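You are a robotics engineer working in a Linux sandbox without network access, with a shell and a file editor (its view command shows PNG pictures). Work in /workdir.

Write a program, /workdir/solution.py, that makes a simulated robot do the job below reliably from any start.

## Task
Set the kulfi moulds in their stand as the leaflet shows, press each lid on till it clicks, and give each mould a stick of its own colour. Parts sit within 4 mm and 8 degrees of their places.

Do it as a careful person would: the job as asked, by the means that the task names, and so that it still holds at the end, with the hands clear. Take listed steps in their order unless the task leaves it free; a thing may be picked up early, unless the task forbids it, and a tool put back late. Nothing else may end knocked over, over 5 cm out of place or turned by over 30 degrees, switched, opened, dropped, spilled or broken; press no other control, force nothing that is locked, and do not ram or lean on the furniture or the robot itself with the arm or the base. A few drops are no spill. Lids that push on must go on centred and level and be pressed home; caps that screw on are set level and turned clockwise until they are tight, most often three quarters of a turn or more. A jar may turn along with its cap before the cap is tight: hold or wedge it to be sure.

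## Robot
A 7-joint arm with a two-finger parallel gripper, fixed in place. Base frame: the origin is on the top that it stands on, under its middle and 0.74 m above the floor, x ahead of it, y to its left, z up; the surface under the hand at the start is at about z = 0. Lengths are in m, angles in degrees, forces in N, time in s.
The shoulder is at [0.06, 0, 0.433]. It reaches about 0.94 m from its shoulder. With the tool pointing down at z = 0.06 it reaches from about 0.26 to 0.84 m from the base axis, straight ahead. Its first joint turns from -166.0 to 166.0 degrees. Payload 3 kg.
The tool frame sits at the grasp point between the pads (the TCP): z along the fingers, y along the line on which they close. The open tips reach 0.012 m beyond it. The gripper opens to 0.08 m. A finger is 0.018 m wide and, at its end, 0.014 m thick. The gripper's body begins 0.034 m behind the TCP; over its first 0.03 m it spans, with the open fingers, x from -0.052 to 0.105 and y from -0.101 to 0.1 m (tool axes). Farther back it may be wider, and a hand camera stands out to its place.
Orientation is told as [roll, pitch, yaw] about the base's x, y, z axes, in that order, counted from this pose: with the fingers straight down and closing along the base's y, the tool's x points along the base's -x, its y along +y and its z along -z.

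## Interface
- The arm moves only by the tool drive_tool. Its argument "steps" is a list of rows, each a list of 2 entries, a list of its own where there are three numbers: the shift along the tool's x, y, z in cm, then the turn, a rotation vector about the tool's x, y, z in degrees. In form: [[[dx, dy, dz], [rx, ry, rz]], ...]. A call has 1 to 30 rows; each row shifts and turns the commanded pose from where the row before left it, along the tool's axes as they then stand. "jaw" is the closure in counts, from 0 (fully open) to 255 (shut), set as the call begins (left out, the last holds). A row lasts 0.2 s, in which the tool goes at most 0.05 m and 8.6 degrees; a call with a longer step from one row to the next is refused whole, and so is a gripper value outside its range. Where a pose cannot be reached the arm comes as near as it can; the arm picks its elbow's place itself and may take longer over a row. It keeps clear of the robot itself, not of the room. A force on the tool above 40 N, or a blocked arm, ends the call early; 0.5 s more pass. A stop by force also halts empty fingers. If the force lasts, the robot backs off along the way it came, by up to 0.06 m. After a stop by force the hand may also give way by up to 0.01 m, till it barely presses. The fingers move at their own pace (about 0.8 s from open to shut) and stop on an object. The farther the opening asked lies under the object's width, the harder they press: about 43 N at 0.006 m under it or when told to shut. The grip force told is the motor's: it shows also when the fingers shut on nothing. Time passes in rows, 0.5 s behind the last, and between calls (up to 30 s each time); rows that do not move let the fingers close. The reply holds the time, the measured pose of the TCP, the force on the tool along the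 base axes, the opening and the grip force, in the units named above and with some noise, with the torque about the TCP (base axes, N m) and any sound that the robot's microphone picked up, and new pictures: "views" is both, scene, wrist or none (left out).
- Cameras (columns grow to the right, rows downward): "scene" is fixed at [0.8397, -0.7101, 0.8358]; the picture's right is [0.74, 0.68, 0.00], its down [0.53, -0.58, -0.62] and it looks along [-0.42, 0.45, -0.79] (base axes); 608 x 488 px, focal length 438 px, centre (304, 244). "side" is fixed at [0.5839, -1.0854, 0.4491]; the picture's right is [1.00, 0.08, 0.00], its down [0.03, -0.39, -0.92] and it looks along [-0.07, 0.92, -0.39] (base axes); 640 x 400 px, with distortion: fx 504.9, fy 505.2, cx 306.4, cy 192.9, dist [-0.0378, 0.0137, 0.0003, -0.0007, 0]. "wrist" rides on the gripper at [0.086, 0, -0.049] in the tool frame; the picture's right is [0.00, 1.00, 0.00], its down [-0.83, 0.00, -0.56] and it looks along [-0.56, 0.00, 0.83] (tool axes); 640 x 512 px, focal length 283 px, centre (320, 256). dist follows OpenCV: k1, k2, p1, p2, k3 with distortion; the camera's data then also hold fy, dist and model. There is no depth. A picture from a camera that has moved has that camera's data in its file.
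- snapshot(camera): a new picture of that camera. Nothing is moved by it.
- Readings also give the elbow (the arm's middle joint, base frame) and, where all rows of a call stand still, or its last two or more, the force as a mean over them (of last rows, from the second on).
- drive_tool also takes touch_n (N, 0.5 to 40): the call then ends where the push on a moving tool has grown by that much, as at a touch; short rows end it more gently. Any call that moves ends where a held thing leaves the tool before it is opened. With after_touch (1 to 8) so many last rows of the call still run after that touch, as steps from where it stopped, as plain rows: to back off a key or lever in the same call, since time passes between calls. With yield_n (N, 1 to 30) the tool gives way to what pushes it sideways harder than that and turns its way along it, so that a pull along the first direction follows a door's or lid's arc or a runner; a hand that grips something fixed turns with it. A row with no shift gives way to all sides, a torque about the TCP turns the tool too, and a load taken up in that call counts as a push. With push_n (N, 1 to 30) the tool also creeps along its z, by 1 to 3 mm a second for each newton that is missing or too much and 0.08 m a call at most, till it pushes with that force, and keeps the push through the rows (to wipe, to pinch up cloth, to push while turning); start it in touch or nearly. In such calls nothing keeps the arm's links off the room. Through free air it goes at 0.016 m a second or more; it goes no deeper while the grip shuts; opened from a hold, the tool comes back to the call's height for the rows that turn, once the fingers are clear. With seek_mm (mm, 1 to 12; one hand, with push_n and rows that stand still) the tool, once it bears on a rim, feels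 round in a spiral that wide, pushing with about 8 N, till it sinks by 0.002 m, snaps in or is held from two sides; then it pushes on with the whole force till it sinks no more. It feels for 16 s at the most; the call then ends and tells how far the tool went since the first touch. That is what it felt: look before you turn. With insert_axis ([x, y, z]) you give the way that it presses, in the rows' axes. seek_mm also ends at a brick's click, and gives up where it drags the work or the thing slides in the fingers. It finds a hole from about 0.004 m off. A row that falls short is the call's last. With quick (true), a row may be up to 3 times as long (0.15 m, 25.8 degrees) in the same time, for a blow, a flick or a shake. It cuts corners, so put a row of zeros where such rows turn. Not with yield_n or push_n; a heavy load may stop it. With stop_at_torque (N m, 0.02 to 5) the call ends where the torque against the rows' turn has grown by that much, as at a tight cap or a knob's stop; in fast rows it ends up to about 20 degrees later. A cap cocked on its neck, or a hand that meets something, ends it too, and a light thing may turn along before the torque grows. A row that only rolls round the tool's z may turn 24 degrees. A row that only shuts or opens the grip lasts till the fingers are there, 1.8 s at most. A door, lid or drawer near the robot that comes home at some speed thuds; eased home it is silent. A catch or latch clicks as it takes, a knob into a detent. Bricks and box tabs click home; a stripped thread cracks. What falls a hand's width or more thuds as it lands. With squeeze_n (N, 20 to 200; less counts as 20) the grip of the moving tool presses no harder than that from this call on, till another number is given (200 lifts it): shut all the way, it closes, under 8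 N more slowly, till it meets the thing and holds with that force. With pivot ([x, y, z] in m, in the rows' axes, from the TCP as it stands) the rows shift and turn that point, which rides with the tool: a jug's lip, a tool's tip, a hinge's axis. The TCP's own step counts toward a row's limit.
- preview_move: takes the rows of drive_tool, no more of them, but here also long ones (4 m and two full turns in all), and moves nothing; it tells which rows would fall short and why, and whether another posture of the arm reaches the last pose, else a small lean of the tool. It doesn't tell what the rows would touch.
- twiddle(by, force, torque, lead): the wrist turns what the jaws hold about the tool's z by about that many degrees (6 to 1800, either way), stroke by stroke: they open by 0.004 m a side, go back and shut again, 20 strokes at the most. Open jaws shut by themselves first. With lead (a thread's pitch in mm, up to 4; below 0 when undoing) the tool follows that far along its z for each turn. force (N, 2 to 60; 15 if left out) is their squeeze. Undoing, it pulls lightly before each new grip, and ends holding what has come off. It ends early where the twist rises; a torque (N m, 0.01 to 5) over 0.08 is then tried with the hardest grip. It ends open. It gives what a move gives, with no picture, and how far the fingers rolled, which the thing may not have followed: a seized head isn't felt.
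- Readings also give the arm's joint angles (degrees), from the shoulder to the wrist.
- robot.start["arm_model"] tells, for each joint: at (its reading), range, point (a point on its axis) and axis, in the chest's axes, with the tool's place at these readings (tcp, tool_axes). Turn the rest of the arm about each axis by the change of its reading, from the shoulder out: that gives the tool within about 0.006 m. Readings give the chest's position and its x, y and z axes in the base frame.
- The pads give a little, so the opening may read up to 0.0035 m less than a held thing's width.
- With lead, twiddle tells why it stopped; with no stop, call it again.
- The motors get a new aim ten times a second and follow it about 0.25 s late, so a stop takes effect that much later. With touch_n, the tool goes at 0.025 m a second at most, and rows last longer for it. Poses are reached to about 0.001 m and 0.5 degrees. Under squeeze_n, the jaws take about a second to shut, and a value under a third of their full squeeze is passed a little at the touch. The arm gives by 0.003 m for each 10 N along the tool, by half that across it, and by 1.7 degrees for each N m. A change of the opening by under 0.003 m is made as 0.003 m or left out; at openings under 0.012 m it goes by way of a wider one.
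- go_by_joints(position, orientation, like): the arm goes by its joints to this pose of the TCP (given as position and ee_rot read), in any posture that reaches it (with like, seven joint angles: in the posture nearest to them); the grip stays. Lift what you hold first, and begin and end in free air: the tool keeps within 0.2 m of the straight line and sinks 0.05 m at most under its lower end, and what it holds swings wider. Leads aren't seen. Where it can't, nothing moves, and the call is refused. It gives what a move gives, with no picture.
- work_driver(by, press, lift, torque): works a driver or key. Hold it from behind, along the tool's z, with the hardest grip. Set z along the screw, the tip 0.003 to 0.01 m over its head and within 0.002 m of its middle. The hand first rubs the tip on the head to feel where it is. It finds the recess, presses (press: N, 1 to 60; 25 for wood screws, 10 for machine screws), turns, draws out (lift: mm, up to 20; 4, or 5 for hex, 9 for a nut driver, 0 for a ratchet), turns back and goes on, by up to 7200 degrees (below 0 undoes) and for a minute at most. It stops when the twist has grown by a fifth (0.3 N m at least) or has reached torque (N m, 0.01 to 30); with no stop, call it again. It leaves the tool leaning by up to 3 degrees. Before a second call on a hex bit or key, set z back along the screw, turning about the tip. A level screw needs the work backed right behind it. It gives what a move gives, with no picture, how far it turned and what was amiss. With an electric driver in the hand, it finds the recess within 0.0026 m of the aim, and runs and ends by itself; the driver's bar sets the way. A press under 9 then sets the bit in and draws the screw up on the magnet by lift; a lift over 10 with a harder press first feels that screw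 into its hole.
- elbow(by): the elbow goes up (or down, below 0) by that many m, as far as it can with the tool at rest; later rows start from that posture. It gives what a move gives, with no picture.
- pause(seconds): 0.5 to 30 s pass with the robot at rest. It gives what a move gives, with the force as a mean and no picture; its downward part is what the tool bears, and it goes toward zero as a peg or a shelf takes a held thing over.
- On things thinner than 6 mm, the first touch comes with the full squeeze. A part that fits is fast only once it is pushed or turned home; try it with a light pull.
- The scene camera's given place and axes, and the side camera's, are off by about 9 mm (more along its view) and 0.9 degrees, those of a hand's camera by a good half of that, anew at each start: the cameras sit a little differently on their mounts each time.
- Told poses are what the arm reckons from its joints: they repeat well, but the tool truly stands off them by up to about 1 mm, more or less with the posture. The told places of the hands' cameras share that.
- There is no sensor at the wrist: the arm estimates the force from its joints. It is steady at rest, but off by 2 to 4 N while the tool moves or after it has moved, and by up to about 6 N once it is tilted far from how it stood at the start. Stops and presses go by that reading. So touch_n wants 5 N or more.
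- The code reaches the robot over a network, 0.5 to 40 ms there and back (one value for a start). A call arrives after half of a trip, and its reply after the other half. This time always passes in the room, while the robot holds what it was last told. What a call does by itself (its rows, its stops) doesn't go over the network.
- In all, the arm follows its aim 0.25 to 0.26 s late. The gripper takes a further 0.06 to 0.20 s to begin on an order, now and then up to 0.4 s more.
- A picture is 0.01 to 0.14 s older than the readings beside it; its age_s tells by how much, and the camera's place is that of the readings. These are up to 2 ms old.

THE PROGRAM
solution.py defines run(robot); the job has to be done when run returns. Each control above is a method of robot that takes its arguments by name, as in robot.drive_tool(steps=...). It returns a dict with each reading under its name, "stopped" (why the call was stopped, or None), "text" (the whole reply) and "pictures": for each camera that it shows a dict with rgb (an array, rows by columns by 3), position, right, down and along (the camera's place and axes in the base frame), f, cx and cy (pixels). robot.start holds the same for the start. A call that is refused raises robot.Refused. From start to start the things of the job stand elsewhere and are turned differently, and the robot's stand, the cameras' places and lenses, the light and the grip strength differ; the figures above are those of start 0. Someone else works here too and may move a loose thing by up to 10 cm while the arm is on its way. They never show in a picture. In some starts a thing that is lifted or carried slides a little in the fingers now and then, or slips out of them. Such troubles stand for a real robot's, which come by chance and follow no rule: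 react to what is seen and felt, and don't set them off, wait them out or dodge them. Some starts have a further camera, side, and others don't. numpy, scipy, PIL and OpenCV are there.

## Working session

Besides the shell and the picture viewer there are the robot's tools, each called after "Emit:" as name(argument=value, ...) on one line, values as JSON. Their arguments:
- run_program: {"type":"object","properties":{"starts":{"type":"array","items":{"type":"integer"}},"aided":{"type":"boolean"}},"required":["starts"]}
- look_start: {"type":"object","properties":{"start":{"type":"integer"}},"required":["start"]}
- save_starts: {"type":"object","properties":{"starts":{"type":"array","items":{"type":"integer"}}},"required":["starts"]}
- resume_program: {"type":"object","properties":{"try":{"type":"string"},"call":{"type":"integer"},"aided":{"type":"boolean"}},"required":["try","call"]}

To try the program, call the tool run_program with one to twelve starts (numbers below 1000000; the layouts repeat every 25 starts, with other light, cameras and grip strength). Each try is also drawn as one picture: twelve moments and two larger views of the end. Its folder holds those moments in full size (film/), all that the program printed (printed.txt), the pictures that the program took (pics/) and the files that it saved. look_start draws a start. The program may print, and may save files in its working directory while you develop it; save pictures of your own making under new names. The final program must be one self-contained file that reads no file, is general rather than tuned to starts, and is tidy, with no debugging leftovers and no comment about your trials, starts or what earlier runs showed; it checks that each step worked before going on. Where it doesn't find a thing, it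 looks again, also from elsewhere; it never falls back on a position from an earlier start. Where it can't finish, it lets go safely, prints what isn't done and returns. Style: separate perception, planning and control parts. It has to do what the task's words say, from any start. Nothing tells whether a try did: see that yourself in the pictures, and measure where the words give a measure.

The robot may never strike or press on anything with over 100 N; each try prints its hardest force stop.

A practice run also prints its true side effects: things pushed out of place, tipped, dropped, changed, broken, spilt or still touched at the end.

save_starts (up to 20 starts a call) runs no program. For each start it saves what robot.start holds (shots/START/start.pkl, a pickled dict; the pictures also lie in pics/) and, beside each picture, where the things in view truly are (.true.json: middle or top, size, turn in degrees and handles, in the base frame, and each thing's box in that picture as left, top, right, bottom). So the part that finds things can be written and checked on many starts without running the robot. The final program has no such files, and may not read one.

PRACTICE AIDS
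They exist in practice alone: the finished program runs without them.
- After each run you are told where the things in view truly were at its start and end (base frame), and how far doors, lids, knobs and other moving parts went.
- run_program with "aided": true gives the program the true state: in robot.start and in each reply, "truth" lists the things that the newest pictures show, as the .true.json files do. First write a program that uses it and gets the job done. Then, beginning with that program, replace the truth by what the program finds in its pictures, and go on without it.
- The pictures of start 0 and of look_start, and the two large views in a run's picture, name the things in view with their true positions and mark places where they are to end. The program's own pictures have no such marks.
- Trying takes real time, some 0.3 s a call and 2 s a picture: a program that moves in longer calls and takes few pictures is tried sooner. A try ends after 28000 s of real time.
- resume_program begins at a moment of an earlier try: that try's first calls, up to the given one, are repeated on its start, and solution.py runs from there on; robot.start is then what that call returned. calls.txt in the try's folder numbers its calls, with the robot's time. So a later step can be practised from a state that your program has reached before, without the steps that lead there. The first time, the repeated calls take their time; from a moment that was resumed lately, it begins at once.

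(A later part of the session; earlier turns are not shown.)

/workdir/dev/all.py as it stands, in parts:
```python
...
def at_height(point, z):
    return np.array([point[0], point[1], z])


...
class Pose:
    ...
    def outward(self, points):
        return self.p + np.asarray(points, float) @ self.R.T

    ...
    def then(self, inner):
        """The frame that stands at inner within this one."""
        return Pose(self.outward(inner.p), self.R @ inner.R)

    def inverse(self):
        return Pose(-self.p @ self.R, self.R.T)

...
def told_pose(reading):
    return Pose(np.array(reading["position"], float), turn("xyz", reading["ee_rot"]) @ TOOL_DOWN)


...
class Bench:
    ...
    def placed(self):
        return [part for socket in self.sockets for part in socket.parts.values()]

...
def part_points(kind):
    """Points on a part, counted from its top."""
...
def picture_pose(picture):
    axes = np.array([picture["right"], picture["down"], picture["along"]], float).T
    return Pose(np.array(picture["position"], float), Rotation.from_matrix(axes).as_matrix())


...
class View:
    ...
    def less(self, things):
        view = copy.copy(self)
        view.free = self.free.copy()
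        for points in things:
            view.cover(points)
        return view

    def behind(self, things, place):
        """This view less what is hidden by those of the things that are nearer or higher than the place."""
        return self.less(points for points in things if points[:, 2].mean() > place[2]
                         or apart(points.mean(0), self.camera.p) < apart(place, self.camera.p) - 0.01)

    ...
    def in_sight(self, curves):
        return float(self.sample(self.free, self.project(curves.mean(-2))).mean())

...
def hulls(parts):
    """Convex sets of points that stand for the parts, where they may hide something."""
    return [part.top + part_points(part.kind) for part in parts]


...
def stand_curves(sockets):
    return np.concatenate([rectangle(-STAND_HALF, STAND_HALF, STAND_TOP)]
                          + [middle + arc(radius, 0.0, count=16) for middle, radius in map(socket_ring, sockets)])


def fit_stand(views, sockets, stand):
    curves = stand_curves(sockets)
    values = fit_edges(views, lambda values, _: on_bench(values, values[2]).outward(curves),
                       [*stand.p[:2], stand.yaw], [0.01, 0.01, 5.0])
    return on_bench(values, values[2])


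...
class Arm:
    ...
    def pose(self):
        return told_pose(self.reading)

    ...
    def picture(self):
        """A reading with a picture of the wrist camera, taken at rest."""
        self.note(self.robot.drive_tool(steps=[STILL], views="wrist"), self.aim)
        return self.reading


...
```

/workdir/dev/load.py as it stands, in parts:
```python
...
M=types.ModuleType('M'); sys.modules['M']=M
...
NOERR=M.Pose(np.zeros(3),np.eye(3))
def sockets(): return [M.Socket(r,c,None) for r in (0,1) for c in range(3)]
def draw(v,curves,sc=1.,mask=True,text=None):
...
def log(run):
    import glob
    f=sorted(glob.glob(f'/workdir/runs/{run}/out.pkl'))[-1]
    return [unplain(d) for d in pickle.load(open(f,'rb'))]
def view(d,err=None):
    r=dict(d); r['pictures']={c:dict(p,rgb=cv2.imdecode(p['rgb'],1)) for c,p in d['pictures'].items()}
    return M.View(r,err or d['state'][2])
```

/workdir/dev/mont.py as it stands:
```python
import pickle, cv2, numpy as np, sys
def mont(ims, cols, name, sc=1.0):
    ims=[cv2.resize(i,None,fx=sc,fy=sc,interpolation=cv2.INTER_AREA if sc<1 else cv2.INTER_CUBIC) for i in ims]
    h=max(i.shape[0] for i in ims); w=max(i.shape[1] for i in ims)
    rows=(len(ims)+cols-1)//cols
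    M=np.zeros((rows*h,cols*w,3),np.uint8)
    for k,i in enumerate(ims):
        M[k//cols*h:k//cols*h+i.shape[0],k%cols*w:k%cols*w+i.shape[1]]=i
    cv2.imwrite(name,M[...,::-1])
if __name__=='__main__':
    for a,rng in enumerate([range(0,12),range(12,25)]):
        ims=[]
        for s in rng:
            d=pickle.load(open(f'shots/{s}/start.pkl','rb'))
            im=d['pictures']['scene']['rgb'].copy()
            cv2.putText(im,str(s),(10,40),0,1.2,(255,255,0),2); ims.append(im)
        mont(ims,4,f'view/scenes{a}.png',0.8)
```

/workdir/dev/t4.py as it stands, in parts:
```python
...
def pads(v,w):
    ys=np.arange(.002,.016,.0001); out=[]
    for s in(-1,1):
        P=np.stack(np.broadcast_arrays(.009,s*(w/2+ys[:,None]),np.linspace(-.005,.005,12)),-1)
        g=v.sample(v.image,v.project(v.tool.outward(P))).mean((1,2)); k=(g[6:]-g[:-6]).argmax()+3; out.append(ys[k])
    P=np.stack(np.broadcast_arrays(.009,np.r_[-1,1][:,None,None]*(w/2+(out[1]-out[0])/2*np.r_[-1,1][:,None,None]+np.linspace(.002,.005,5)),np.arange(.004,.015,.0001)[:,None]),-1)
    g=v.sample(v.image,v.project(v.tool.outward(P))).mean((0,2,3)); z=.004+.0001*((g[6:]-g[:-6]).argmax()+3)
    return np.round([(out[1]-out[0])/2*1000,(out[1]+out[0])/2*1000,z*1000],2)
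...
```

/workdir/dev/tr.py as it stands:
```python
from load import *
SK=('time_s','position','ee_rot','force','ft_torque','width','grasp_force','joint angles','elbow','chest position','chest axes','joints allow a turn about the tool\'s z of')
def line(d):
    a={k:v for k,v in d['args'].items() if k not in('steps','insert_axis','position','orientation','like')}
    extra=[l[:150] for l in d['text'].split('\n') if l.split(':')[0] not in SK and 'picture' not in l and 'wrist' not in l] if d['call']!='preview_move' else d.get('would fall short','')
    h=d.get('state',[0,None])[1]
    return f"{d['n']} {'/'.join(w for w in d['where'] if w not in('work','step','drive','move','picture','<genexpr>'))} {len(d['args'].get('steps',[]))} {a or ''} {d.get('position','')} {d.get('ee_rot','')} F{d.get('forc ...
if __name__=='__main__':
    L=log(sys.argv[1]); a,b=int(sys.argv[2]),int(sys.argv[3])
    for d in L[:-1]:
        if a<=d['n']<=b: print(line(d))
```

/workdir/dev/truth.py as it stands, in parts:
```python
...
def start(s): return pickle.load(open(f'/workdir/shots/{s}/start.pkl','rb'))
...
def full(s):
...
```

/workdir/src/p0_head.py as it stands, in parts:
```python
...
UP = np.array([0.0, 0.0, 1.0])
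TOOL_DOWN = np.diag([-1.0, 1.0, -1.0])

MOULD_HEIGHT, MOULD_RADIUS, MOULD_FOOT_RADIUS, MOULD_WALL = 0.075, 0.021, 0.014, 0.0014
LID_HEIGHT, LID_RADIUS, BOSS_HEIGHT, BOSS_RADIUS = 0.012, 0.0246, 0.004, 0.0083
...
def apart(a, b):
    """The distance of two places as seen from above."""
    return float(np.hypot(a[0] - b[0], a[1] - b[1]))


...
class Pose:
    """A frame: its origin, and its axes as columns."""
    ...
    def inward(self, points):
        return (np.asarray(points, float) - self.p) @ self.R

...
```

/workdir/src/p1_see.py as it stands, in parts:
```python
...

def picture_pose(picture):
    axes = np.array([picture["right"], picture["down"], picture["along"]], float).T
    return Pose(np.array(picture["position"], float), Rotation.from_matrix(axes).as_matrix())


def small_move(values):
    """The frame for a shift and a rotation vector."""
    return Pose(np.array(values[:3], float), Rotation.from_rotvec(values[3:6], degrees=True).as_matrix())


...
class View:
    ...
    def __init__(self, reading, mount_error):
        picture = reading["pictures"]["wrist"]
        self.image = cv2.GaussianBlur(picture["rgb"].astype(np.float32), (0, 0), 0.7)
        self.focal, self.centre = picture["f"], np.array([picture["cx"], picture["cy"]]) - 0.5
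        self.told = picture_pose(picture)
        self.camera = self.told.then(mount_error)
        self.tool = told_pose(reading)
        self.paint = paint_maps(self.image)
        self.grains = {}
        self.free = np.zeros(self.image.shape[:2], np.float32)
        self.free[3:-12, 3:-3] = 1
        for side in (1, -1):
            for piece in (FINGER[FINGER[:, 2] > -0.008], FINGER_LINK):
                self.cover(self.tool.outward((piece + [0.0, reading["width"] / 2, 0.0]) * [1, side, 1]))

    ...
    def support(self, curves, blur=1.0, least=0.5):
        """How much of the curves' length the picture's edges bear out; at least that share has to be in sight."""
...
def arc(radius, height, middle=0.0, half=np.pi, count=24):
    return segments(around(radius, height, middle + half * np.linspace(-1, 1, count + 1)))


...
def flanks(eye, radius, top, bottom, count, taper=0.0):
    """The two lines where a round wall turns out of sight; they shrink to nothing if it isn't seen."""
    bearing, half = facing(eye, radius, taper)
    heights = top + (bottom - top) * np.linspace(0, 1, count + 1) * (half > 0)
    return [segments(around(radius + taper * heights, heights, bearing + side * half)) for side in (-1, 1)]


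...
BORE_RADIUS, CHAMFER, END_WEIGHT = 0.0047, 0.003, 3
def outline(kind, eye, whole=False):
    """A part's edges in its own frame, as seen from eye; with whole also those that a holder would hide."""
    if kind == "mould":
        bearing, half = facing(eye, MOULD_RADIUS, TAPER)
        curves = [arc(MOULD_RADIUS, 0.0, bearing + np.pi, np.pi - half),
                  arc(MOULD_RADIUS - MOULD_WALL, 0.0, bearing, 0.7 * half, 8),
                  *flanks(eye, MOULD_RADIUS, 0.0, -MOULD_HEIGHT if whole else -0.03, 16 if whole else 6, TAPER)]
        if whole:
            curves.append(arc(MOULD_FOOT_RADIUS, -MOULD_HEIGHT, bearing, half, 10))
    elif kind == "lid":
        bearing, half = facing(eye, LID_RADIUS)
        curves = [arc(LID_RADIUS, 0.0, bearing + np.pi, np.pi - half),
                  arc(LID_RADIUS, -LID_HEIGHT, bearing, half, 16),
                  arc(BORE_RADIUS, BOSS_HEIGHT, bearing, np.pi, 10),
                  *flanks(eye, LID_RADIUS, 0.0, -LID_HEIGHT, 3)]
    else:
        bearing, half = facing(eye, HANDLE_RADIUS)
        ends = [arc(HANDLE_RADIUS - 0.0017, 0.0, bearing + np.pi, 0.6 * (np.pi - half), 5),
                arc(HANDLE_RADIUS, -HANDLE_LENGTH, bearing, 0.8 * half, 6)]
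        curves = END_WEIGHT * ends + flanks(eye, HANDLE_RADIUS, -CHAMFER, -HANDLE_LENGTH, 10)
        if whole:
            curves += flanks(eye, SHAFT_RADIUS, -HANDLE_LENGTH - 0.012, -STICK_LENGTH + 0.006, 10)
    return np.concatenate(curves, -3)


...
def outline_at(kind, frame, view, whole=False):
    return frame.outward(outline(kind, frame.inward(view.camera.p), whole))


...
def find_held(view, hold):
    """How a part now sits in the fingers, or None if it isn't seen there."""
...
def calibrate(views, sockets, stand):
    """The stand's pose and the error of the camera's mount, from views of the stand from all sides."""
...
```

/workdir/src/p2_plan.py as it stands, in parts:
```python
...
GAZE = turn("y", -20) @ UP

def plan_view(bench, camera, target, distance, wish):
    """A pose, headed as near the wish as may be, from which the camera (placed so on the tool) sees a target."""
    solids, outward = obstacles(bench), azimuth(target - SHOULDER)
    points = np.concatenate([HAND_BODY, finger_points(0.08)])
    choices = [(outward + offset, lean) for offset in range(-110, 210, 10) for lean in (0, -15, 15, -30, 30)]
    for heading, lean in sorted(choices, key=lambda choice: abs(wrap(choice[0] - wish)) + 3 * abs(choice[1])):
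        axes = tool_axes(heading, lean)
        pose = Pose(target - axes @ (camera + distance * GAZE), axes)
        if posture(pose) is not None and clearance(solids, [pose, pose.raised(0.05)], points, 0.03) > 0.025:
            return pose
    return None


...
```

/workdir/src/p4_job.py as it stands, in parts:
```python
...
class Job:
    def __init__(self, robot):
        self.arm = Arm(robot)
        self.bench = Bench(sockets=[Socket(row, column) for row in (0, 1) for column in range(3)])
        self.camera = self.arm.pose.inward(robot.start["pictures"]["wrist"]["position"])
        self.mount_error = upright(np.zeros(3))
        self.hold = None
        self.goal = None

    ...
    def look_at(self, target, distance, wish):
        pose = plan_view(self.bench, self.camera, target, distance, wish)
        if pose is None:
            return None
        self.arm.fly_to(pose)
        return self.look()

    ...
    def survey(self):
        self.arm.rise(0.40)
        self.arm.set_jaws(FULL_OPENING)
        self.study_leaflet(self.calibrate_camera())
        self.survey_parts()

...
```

```bash
cd /workdir/dev && python - <<'E'
from load import *
for run in ('010_start0','010_start3'):
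    L=log(run); k=0
    for d in L:
        if d.get('pictures'):
            k+=1
            if k>7 and k%6: continue
            t=M.told_pose(d); c=M.picture_pose(d['pictures']['wrist']); m=t.inverse().then(c)
            print(run,d['n'],d['position'],d['ee_rot'],np.round(m.p*1000,2),np.round(M.Rotation.from_matrix(m.R).as_euler('xyz',degrees=True),2),np.round((c.p-t.outward([.086,0,-.049]))*1000,2))
E
```

```text
010_start0 4 [0.4, -0.0001, 0.5202] [-0.1, 18.0, 0.1] [ 86.03  -0.67 -48.91] [-34.24  -0.02  90.01] [-0.05 -0.67 -0.08]
010_start0 7 [0.472, -0.2784, 0.3001] [-0.2, 0.0, -130.9] [ 85.13   0.97 -49.1 ] [-34.26   0.03  89.99] [ 0.16 -1.29  0.1 ]
010_start0 11 [0.4716, -0.2781, 0.2205] [0.1, -0.1, -41.0] [ 84.89  -0.78 -49.05] [-34.26  -0.02  89.96] [ 0.33 -1.31  0.05]
010_start0 15 [0.4711, -0.2786, 0.2997] [-0.1, -0.1, 49.1] [ 86.67  -0.89 -49.25] [-34.18  -0.01  89.98] [ 0.23 -1.09  0.25]
010_start0 19 [0.4721, -0.2783, 0.22] [-0.1, -0.2, 139.4] [ 86.94   0.59 -49.2 ] [-34.2    0.07  90.  ] [ 0.33 -1.06  0.2 ]
010_start0 23 [0.6892, -0.1591, 0.1791] [0.0, -0.1, 34.4] [ 86.72  -1.28 -49.15] [-34.17  -0.02  89.93] [ 0.13 -1.46  0.15]
010_start0 27 [0.3078, -0.0854, 0.3095] [0.1, 14.8, 52.0] [ 86.83  -0.83 -48.74] [-34.2   -0.02  89.93] [ 0.12 -1.19 -0.04]
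010_start0 48 [0.4429, -0.2104, 0.1335] [0.1, 0.1, -8.9] [ 85.51  -1.25 -48.85] [-34.28  -0.04  89.95] [ 0.29 -1.31 -0.15]
010_start0 75 [0.4961, -0.2542, 0.126] [-0.1, 0.9, 9.5] [ 85.93  -1.76 -49.25] [-34.18  -0.01  89.92] [ 0.37 -1.72  0.26]
010_start0 103 [0.3619, -0.0777, 0.2048] [0.0, 0.0, 35.6] [ 86.56  -1.   -49.  ] [-34.21  -0.05  90.01] [ 0.13 -1.14  0.  ]
010_start0 127 [0.262, -0.0209, 0.1061] [0.3, 8.0, 14.4] [ 86.41  -1.4  -48.76] [-34.2   -0.09  89.95] [-0.08 -1.47 -0.19]
010_start0 156 [0.4503, -0.3055, 0.2045] [-0.3, -23.9, 2.0] [ 85.58  -1.24 -48.75] [-34.23  -0.06  89.98] [ 0.53 -1.22 -0.06]
010_start0 180 [0.4423, -0.2102, 0.1129] [0.2, -8.7, 1.4] [ 85.7   -1.18 -49.23] [-34.2   -0.05  90.  ] [ 0.29 -1.17  0.27]
010_start0 209 [0.4995, -0.2534, 0.1116] [0.1, 0.5, -0.2] [ 85.83  -1.21 -49.16] [-34.25  -0.01  89.96] [ 0.17 -1.21  0.15]
010_start3 4 [0.4, 0.0, 0.5197] [0.2, 17.8, 0.0] [ 84.77  -1.23 -49.77] [-34.24  -0.05  89.93] [ 1.4  -1.23  0.36]
010_start3 7 [0.5228, 0.179, 0.3] [0.0, 0.1, -86.2] [ 84.98   1.43 -49.45] [-34.22   0.05  89.95] [ 1.49 -0.93  0.45]
010_start3 11 [0.5231, 0.1797, 0.2199] [0.0, 0.2, 3.7] [ 84.73  -1.35 -49.  ] [-34.3   -0.04  89.92] [ 1.35 -1.26  0.  ]
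010_start3 15 [0.5228, 0.1793, 0.3005] [0.0, -0.2, 93.9] [ 87.12  -1.37 -49.2 ] [-34.18  -0.02  89.95] [ 1.44 -1.03  0.2 ]
010_start3 19 [0.523, 0.1797, 0.2202] [0.0, -0.2, -176.2] [ 87.35   1.   -49.31] [-34.13   0.05  89.89] [ 1.42 -0.91  0.3 ]
010_start3 23 [0.6427, 0.3525, 0.1787] [0.0, 0.1, 79.7] [ 86.91  -1.55 -49.15] [-34.2   -0.01  89.9 ] [ 1.36 -1.17  0.15]
010_start3 27 [0.2688, 0.208, 0.3094] [0.1, 15.0, 98.2] [ 87.24  -1.02 -48.99] [-34.17  -0.06  89.98] [ 1.18 -1.04  0.31]
010_start3 48 [0.5217, 0.2179, 0.1326] [-0.3, 0.1, 75.4] [ 86.62  -1.3  -49.34] [-34.16  -0.03  89.95] [ 1.1  -0.92  0.35]
010_start3 75 [0.4546, 0.2149, 0.1246] [-0.2, 0.1, 48.4] [ 85.81  -1.52 -49.15] [-34.22  -0.07  89.97] [ 1.27 -0.87  0.15]
010_start3 103 [0.3016, 0.2175, 0.2051] [0.2, -0.1, 81.7] [ 86.77  -1.58 -49.36] [-34.16  -0.07  89.93] [ 1.46 -0.99  0.35]
010_start3 127 [0.1949, 0.19, 0.1057] [0.0, 3.9, 35.0] [ 85.5   -1.46 -49.2 ] [-34.21  -0.11  89.94] [ 1.25 -0.9   0.16]
010_start3 156 [0.8916, 0.1903, 0.1056] [0.0, -28.1, 12.9] [ 85.18  -1.26 -48.43] [-34.23   0.03  89.95] [ 1.25 -1.01 -0.12]
010_start3 185 [0.4536, 0.2126, 0.1595] [0.0, 0.1, 48.4] [ 86.11  -1.62 -49.25] [-34.24  -0.09  89.99] [ 1.14 -1.15  0.25]
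```

```bash
cd /workdir
python - <<'E'
s=open('src/p1_see.py').read()
a=s.index('def picture_pose'); b=s.index('def small_move'); s=s[:a]+s[b:]
s=s.replace('''        self.told = picture_pose(picture)
        self.camera = self.told.then(mount_error)
        self.tool = told_pose(reading)
''','''        self.tool = told_pose(reading)
        axes = np.array([picture["right"], picture["down"], picture["along"]], float).T
        self.told = Pose(self.tool.outward(CAMERA_PLACE), Rotation.from_matrix(axes).as_matrix())
        self.camera = self.told.then(mount_error)
''')
s=s.replace('''                  arc(BORE_RADIUS, BOSS_HEIGHT, bearing, np.pi, 10),
                  *flanks(eye, LID_RADIUS, 0.0, -LID_HEIGHT, 3)]
''','''                  arc(BORE_RADIUS, BOSS_HEIGHT, bearing, np.pi, 10),
                  *flanks(eye, LID_RADIUS, 0.0, -LID_HEIGHT, 3)]
        if whole:
            curves += [arc(LID_RADIUS, 0.0, bearing, half, 16), arc(BOSS_RADIUS, BOSS_HEIGHT, bearing, np.pi, 14),
                       arc(BOSS_RADIUS, 0.0, bearing, half, 7)]
''')
open('src/p1_see.py','w').write(s)
h=open('src/p0_head.py').read()
h=h.replace('TOOL_DOWN = np.diag([-1.0, 1.0, -1.0])\n','TOOL_DOWN = np.diag([-1.0, 1.0, -1.0])\nCAMERA_PLACE = np.array([0.086, 0.0, -0.049])\n')
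open('src/p0_head.py','w').write(h)
p=open('src/p2_plan.py').read()
p=p.replace('def plan_view(bench, camera, target','def plan_view(bench, target').replace('the camera (placed so on the tool) sees','the camera sees').replace('(camera + distance * GAZE)','(CAMERA_PLACE + distance * GAZE)')
open('src/p2_plan.py','w').write(p)
j=open('src/p4_job.py').read()
j=j.replace('''        self.camera = self.arm.pose.inward(robot.start["pictures"]["wrist"]["position"])\n''','').replace('self.bench, self.camera, target','self.bench, target')
open('src/p4_job.py','w').write(j)
E
cd dev; python - <<'E'
src=open('t4.py').read().split('for run in')[0]; exec(src)
from truth import full
for run in ('009_start2','009_start7','009_start8','009_start14','009_start17','010_start0','010_start3'):
    L=log(run); b,_,err=L[-1]['state']; S=sockets()
    D=[d for d in L if d.get('pictures') and 'calibrate_camera' in d['where'] and 'search_stand' not in d['where']]
    st,err=M.calibrate([view(d,NOERR) for d in D],S,b.stand)
    print(run,(st.p[:2]-full(int(run.split('start')[1]))['stand'][0])*1000,[pads(view(d,err),d['width']) for d in D[1:3]])
    if run[:3]=='010':
        h0=None
        for d in L:
            if d.get('pictures') and 'take_aim' in d['where']:
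                h=d['state'][1]
                if h0 is None or M.apart(h0.part.top,h.part.top)>.001: h0=h
                v=view(d,err); g=M.find_held(v,h0)
                print('   ',d['n'],h0.part,np.round(h0.top*1000,1),h0.lean,g and (np.round(g.top*1000,1),round(g.lean,1),round(float(v.support(M.outline_at(g.part.kind,v.tool.then(g.frame),v,True),1.5)),2)))
E
```

```text
009_start2 [0.6439 0.6629] [array([0. , 9.1, 9.3]), array([0.05, 9.15, 9.4 ])]
009_start7 [-0.2103 -0.3015] [array([-0.25,  9.35,  9.6 ]), array([-0.2,  9.3,  9.7])]
009_start8 [ 0.3319 -0.4483] [array([-0.2,  9. ,  9. ]), array([-0.25,  9.05,  9.1 ])]
009_start14 [-0.0793 -0.0255] [array([0.35, 8.95, 9.1 ]), array([0.45, 9.05, 9.2 ])]
009_start17 [-0.4136 -0.0038] [array([0. , 9. , 8.5]), array([-0.1,  9.1,  8.6])]
010_start0 [-0.7822 -1.056 ] [array([0.05, 9.35, 9.3 ]), array([0. , 9.4, 9.5])]
    46 yellow mould [-0.3 -0.  -1.6] 0 (array([-1.5,  0.5, -1.8]), np.float64(-0.0), 0.92)
    48 yellow mould [-0.3 -0.  -1.6] 0 (array([-1.4,  0.5, -1.9]), np.float64(-0.0), 0.9)
    68 green mould [-0.4  0.  -1.3] 0 (array([-0.9,  0.6, -1.3]), np.float64(-0.6), 0.88)
    70 green mould [-0.4  0.  -1.3] 0 (array([-0.4,  0.6, -1.7]), np.float64(-0.1), 0.79)
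    90 pink mould [-0.4 -0.  -1.6] 0 (array([-0.5,  0.2, -1.9]), np.float64(-0.1), 0.93)
    92 pink mould [-0.4 -0.  -1.6] 0 (array([ 0.2,  0.2, -2.3]), np.float64(0.1), 0.82)
    112 yellow mould [-0.   0.  -1.3] 0 (array([-1.4,  0.6, -1.4]), np.float64(-0.1), 0.95)
    114 yellow mould [-0.   0.  -1.3] 0 (array([-1.4,  0.2, -1.4]), np.float64(-0.1), 0.93)
    134 pink mould [ 0.6 -0.  -2.1] -8 (array([ 0.1,  0.2, -2.7]), np.float64(-7.8), 0.92)
    136 pink mould [ 0.6 -0.  -2.1] -8 (array([ 0.8,  0.4, -3.3]), np.float64(-8.0), 0.81)
    156 green mould [-2.3  0.  -1.1] 24 (array([-3.6,  0.2, -0.3]), np.float64(24.3), 0.93)
    158 green mould [-2.3  0.  -1.1] 24 (array([-3.5,  0.1, -0.4]), np.float64(24.4), 0.93)
    178 white lid [0.1 0.  7.2] 0 (array([ 1.1, -0.1,  7.1]), np.float64(-0.0), 0.65)
    180 white lid [0.1 0.  7.2] 0 (array([ 1.3, -0.1,  7. ]), np.float64(0.1), 0.65)
    201 white lid [-0.1 -0.   8. ] 0 (array([ 5.1, -0.1,  7.7]), np.float64(-0.0), 0.7)
    203 white lid [-0.1 -0.   8. ] 0 (array([ 5.3, -0.1,  7.5]), np.float64(0.0), 0.7)
    207 white lid [-0.1 -0.   8. ] 0 (array([ 5.1, -0.1,  7.8]), np.float64(0.0), 0.7)
    209 white lid [-0.1 -0.   8. ] 0 (array([5. , 0. , 7.7]), np.float64(-0.3), 0.69)
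    230 white lid [0.  0.  7.9] 0 (array([ 0.8, -0.2,  7.6]), np.float64(0.2), 0.74)
010_start3 [ 0.1519 -0.5134] [array([ 1.85, 11.25,  8.7 ]), array([-0.6,  9. ,  9. ])]
    46 green mould [-0.1  0.  -2.3] 0 (array([-0.1,  0.2, -2.8]), np.float64(-0.1), 0.83)
    48 green mould [-0.1  0.  -2.3] 0 (array([-0.4,  0.4, -2.5]), np.float64(-0.3), 0.81)
    68 yellow mould [ 0.3 -0.  -1.8] 0 (array([ 0.5,  0. , -2.2]), np.float64(-0.2), 0.96)
    70 yellow mould [ 0.3 -0.  -1.8] 0 (array([ 0.6,  0.1, -2.2]), np.float64(-0.2), 0.91)
    90 pink mould [-0.2 -0.  -1.3] 0 (array([-1.5, -0.3, -1.8]), np.float64(0.2), 0.94)
    92 pink mould [-0.2 -0.  -1.3] 0 (array([-1. , -0. , -2.1]), np.float64(0.2), 0.83)
    112 yellow mould [ 0.2  0.  -1.4] 0 (array([-0.7,  0.3, -2.1]), np.float64(0.1), 0.95)
    114 yellow mould [ 0.2  0.  -1.4] 0 (array([-0.6,  0.3, -2.1]), np.float64(0.2), 0.92)
    134 pink mould [ 0.9 -0.  -1.6] -4 (array([ 1.2, -0. , -2.5]), np.float64(-4.0), 0.89)
    136 pink mould [ 0.9 -0.  -1.6] -4 (array([ 1. , -0.2, -2.4]), np.float64(-3.9), 0.89)
    163 green mould [-2.8 -0.  -1.2] 28 (array([-3.9,  0.4, -1. ]), np.float64(28.2), 0.93)
    165 green mould [-2.8 -0.  -1.2] 28 (array([-3.8,  0.3, -1.1]), np.float64(28.1), 0.94)
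    185 white lid [ 0.4 -0.   7.6] 0 (array([ 0.8, -0.7,  7.5]), np.float64(0.1), 0.71)
    187 white lid [ 0.4 -0.   7.6] 0 (array([ 0.7, -0.5,  7.7]), np.float64(-0.1), 0.69)
    191 white lid [ 0.4 -0.   7.6] 0 (array([ 1.2, -0.1,  7. ]), np.float64(0.4), 0.58)
    193 white lid [ 0.4 -0.   7.6] 0 (array([ 1.1, -0.3,  7.1]), np.float64(-0.2), 0.48)
```

```bash
cd /workdir/dev; cat > t5.py <<'E'
from load import *
ims=[]
for run in ('010_start0','010_start3'):
    L=log(run); b,_,err=L[-1]['state']; S=sockets()
    D=[d for d in L if d.get('pictures') and 'calibrate_camera' in d['where'] and 'search_stand' not in d['where']]
    st,err=M.calibrate([view(d,NOERR) for d in D],S,b.stand); out=[]
    for d in L:
        if d.get('pictures') and 'take_aim' in d['where']:
            bb,h,_=d['state']; v=view(d,err); v=v.less([v.tool.then(h.frame).outward(M.part_points(h.part.kind))])
            w=v.behind(M.hulls(bb.loose),M.at_height(bb.stand.p,.048)).less(M.hulls(bb.placed()))
            s=M.fit_stand([w],S,bb.stand); C=s.outward(M.stand_curves(S))
            out.append('%d:%.2f/%.2f/%.1f'%(d['n'],w.support(C,1.5,.25),w.in_sight(C),M.apart(s.p,st.p)*1000))
            if d['n'] in (158,203,230,165): ims.append(draw(w,[C],1,text=str(d['n'])))
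    print(*out)
mont(ims,4,'/workdir/view/a.png',.75)
E
python t5.py
```

```text
46:0.90/0.88/0.7 48:0.90/0.69/0.8 68:0.90/0.80/0.3 70:0.87/0.67/1.0 90:0.86/0.49/0.7 92:0.87/0.40/0.7 112:0.94/0.52/0.2 114:0.88/0.40/0.5 134:0.91/0.39/0.6 136:0.79/0.30/0.9 156:0.93/0.24/1.0 158:0.87/0.23/1.0 178:0.93/0.22/1.1 180:0.95/0.21/1.4 201:0.90/0.15/0.9 203:0.37/0.10/1.1 207:0.86/0.15/0.8 209:0.60/0.13/1.0 230:0.41/0.09/0.9
46:0.93/0.94/0.3 48:0.91/0.84/0.4 68:0.90/0.83/0.3 70:0.89/0.71/0.3 90:0.87/0.49/0.4 92:0.87/0.38/0.3 112:0.91/0.55/0.2 114:0.95/0.44/0.4 134:0.87/0.41/0.5 136:0.89/0.32/0.4 163:0.82/0.23/0.6 165:0.68/0.18/0.3 185:0.97/0.22/0.5 187:0.75/0.12/0.3 191:0.63/0.14/0.5 193:0.47/0.12/0.5
```

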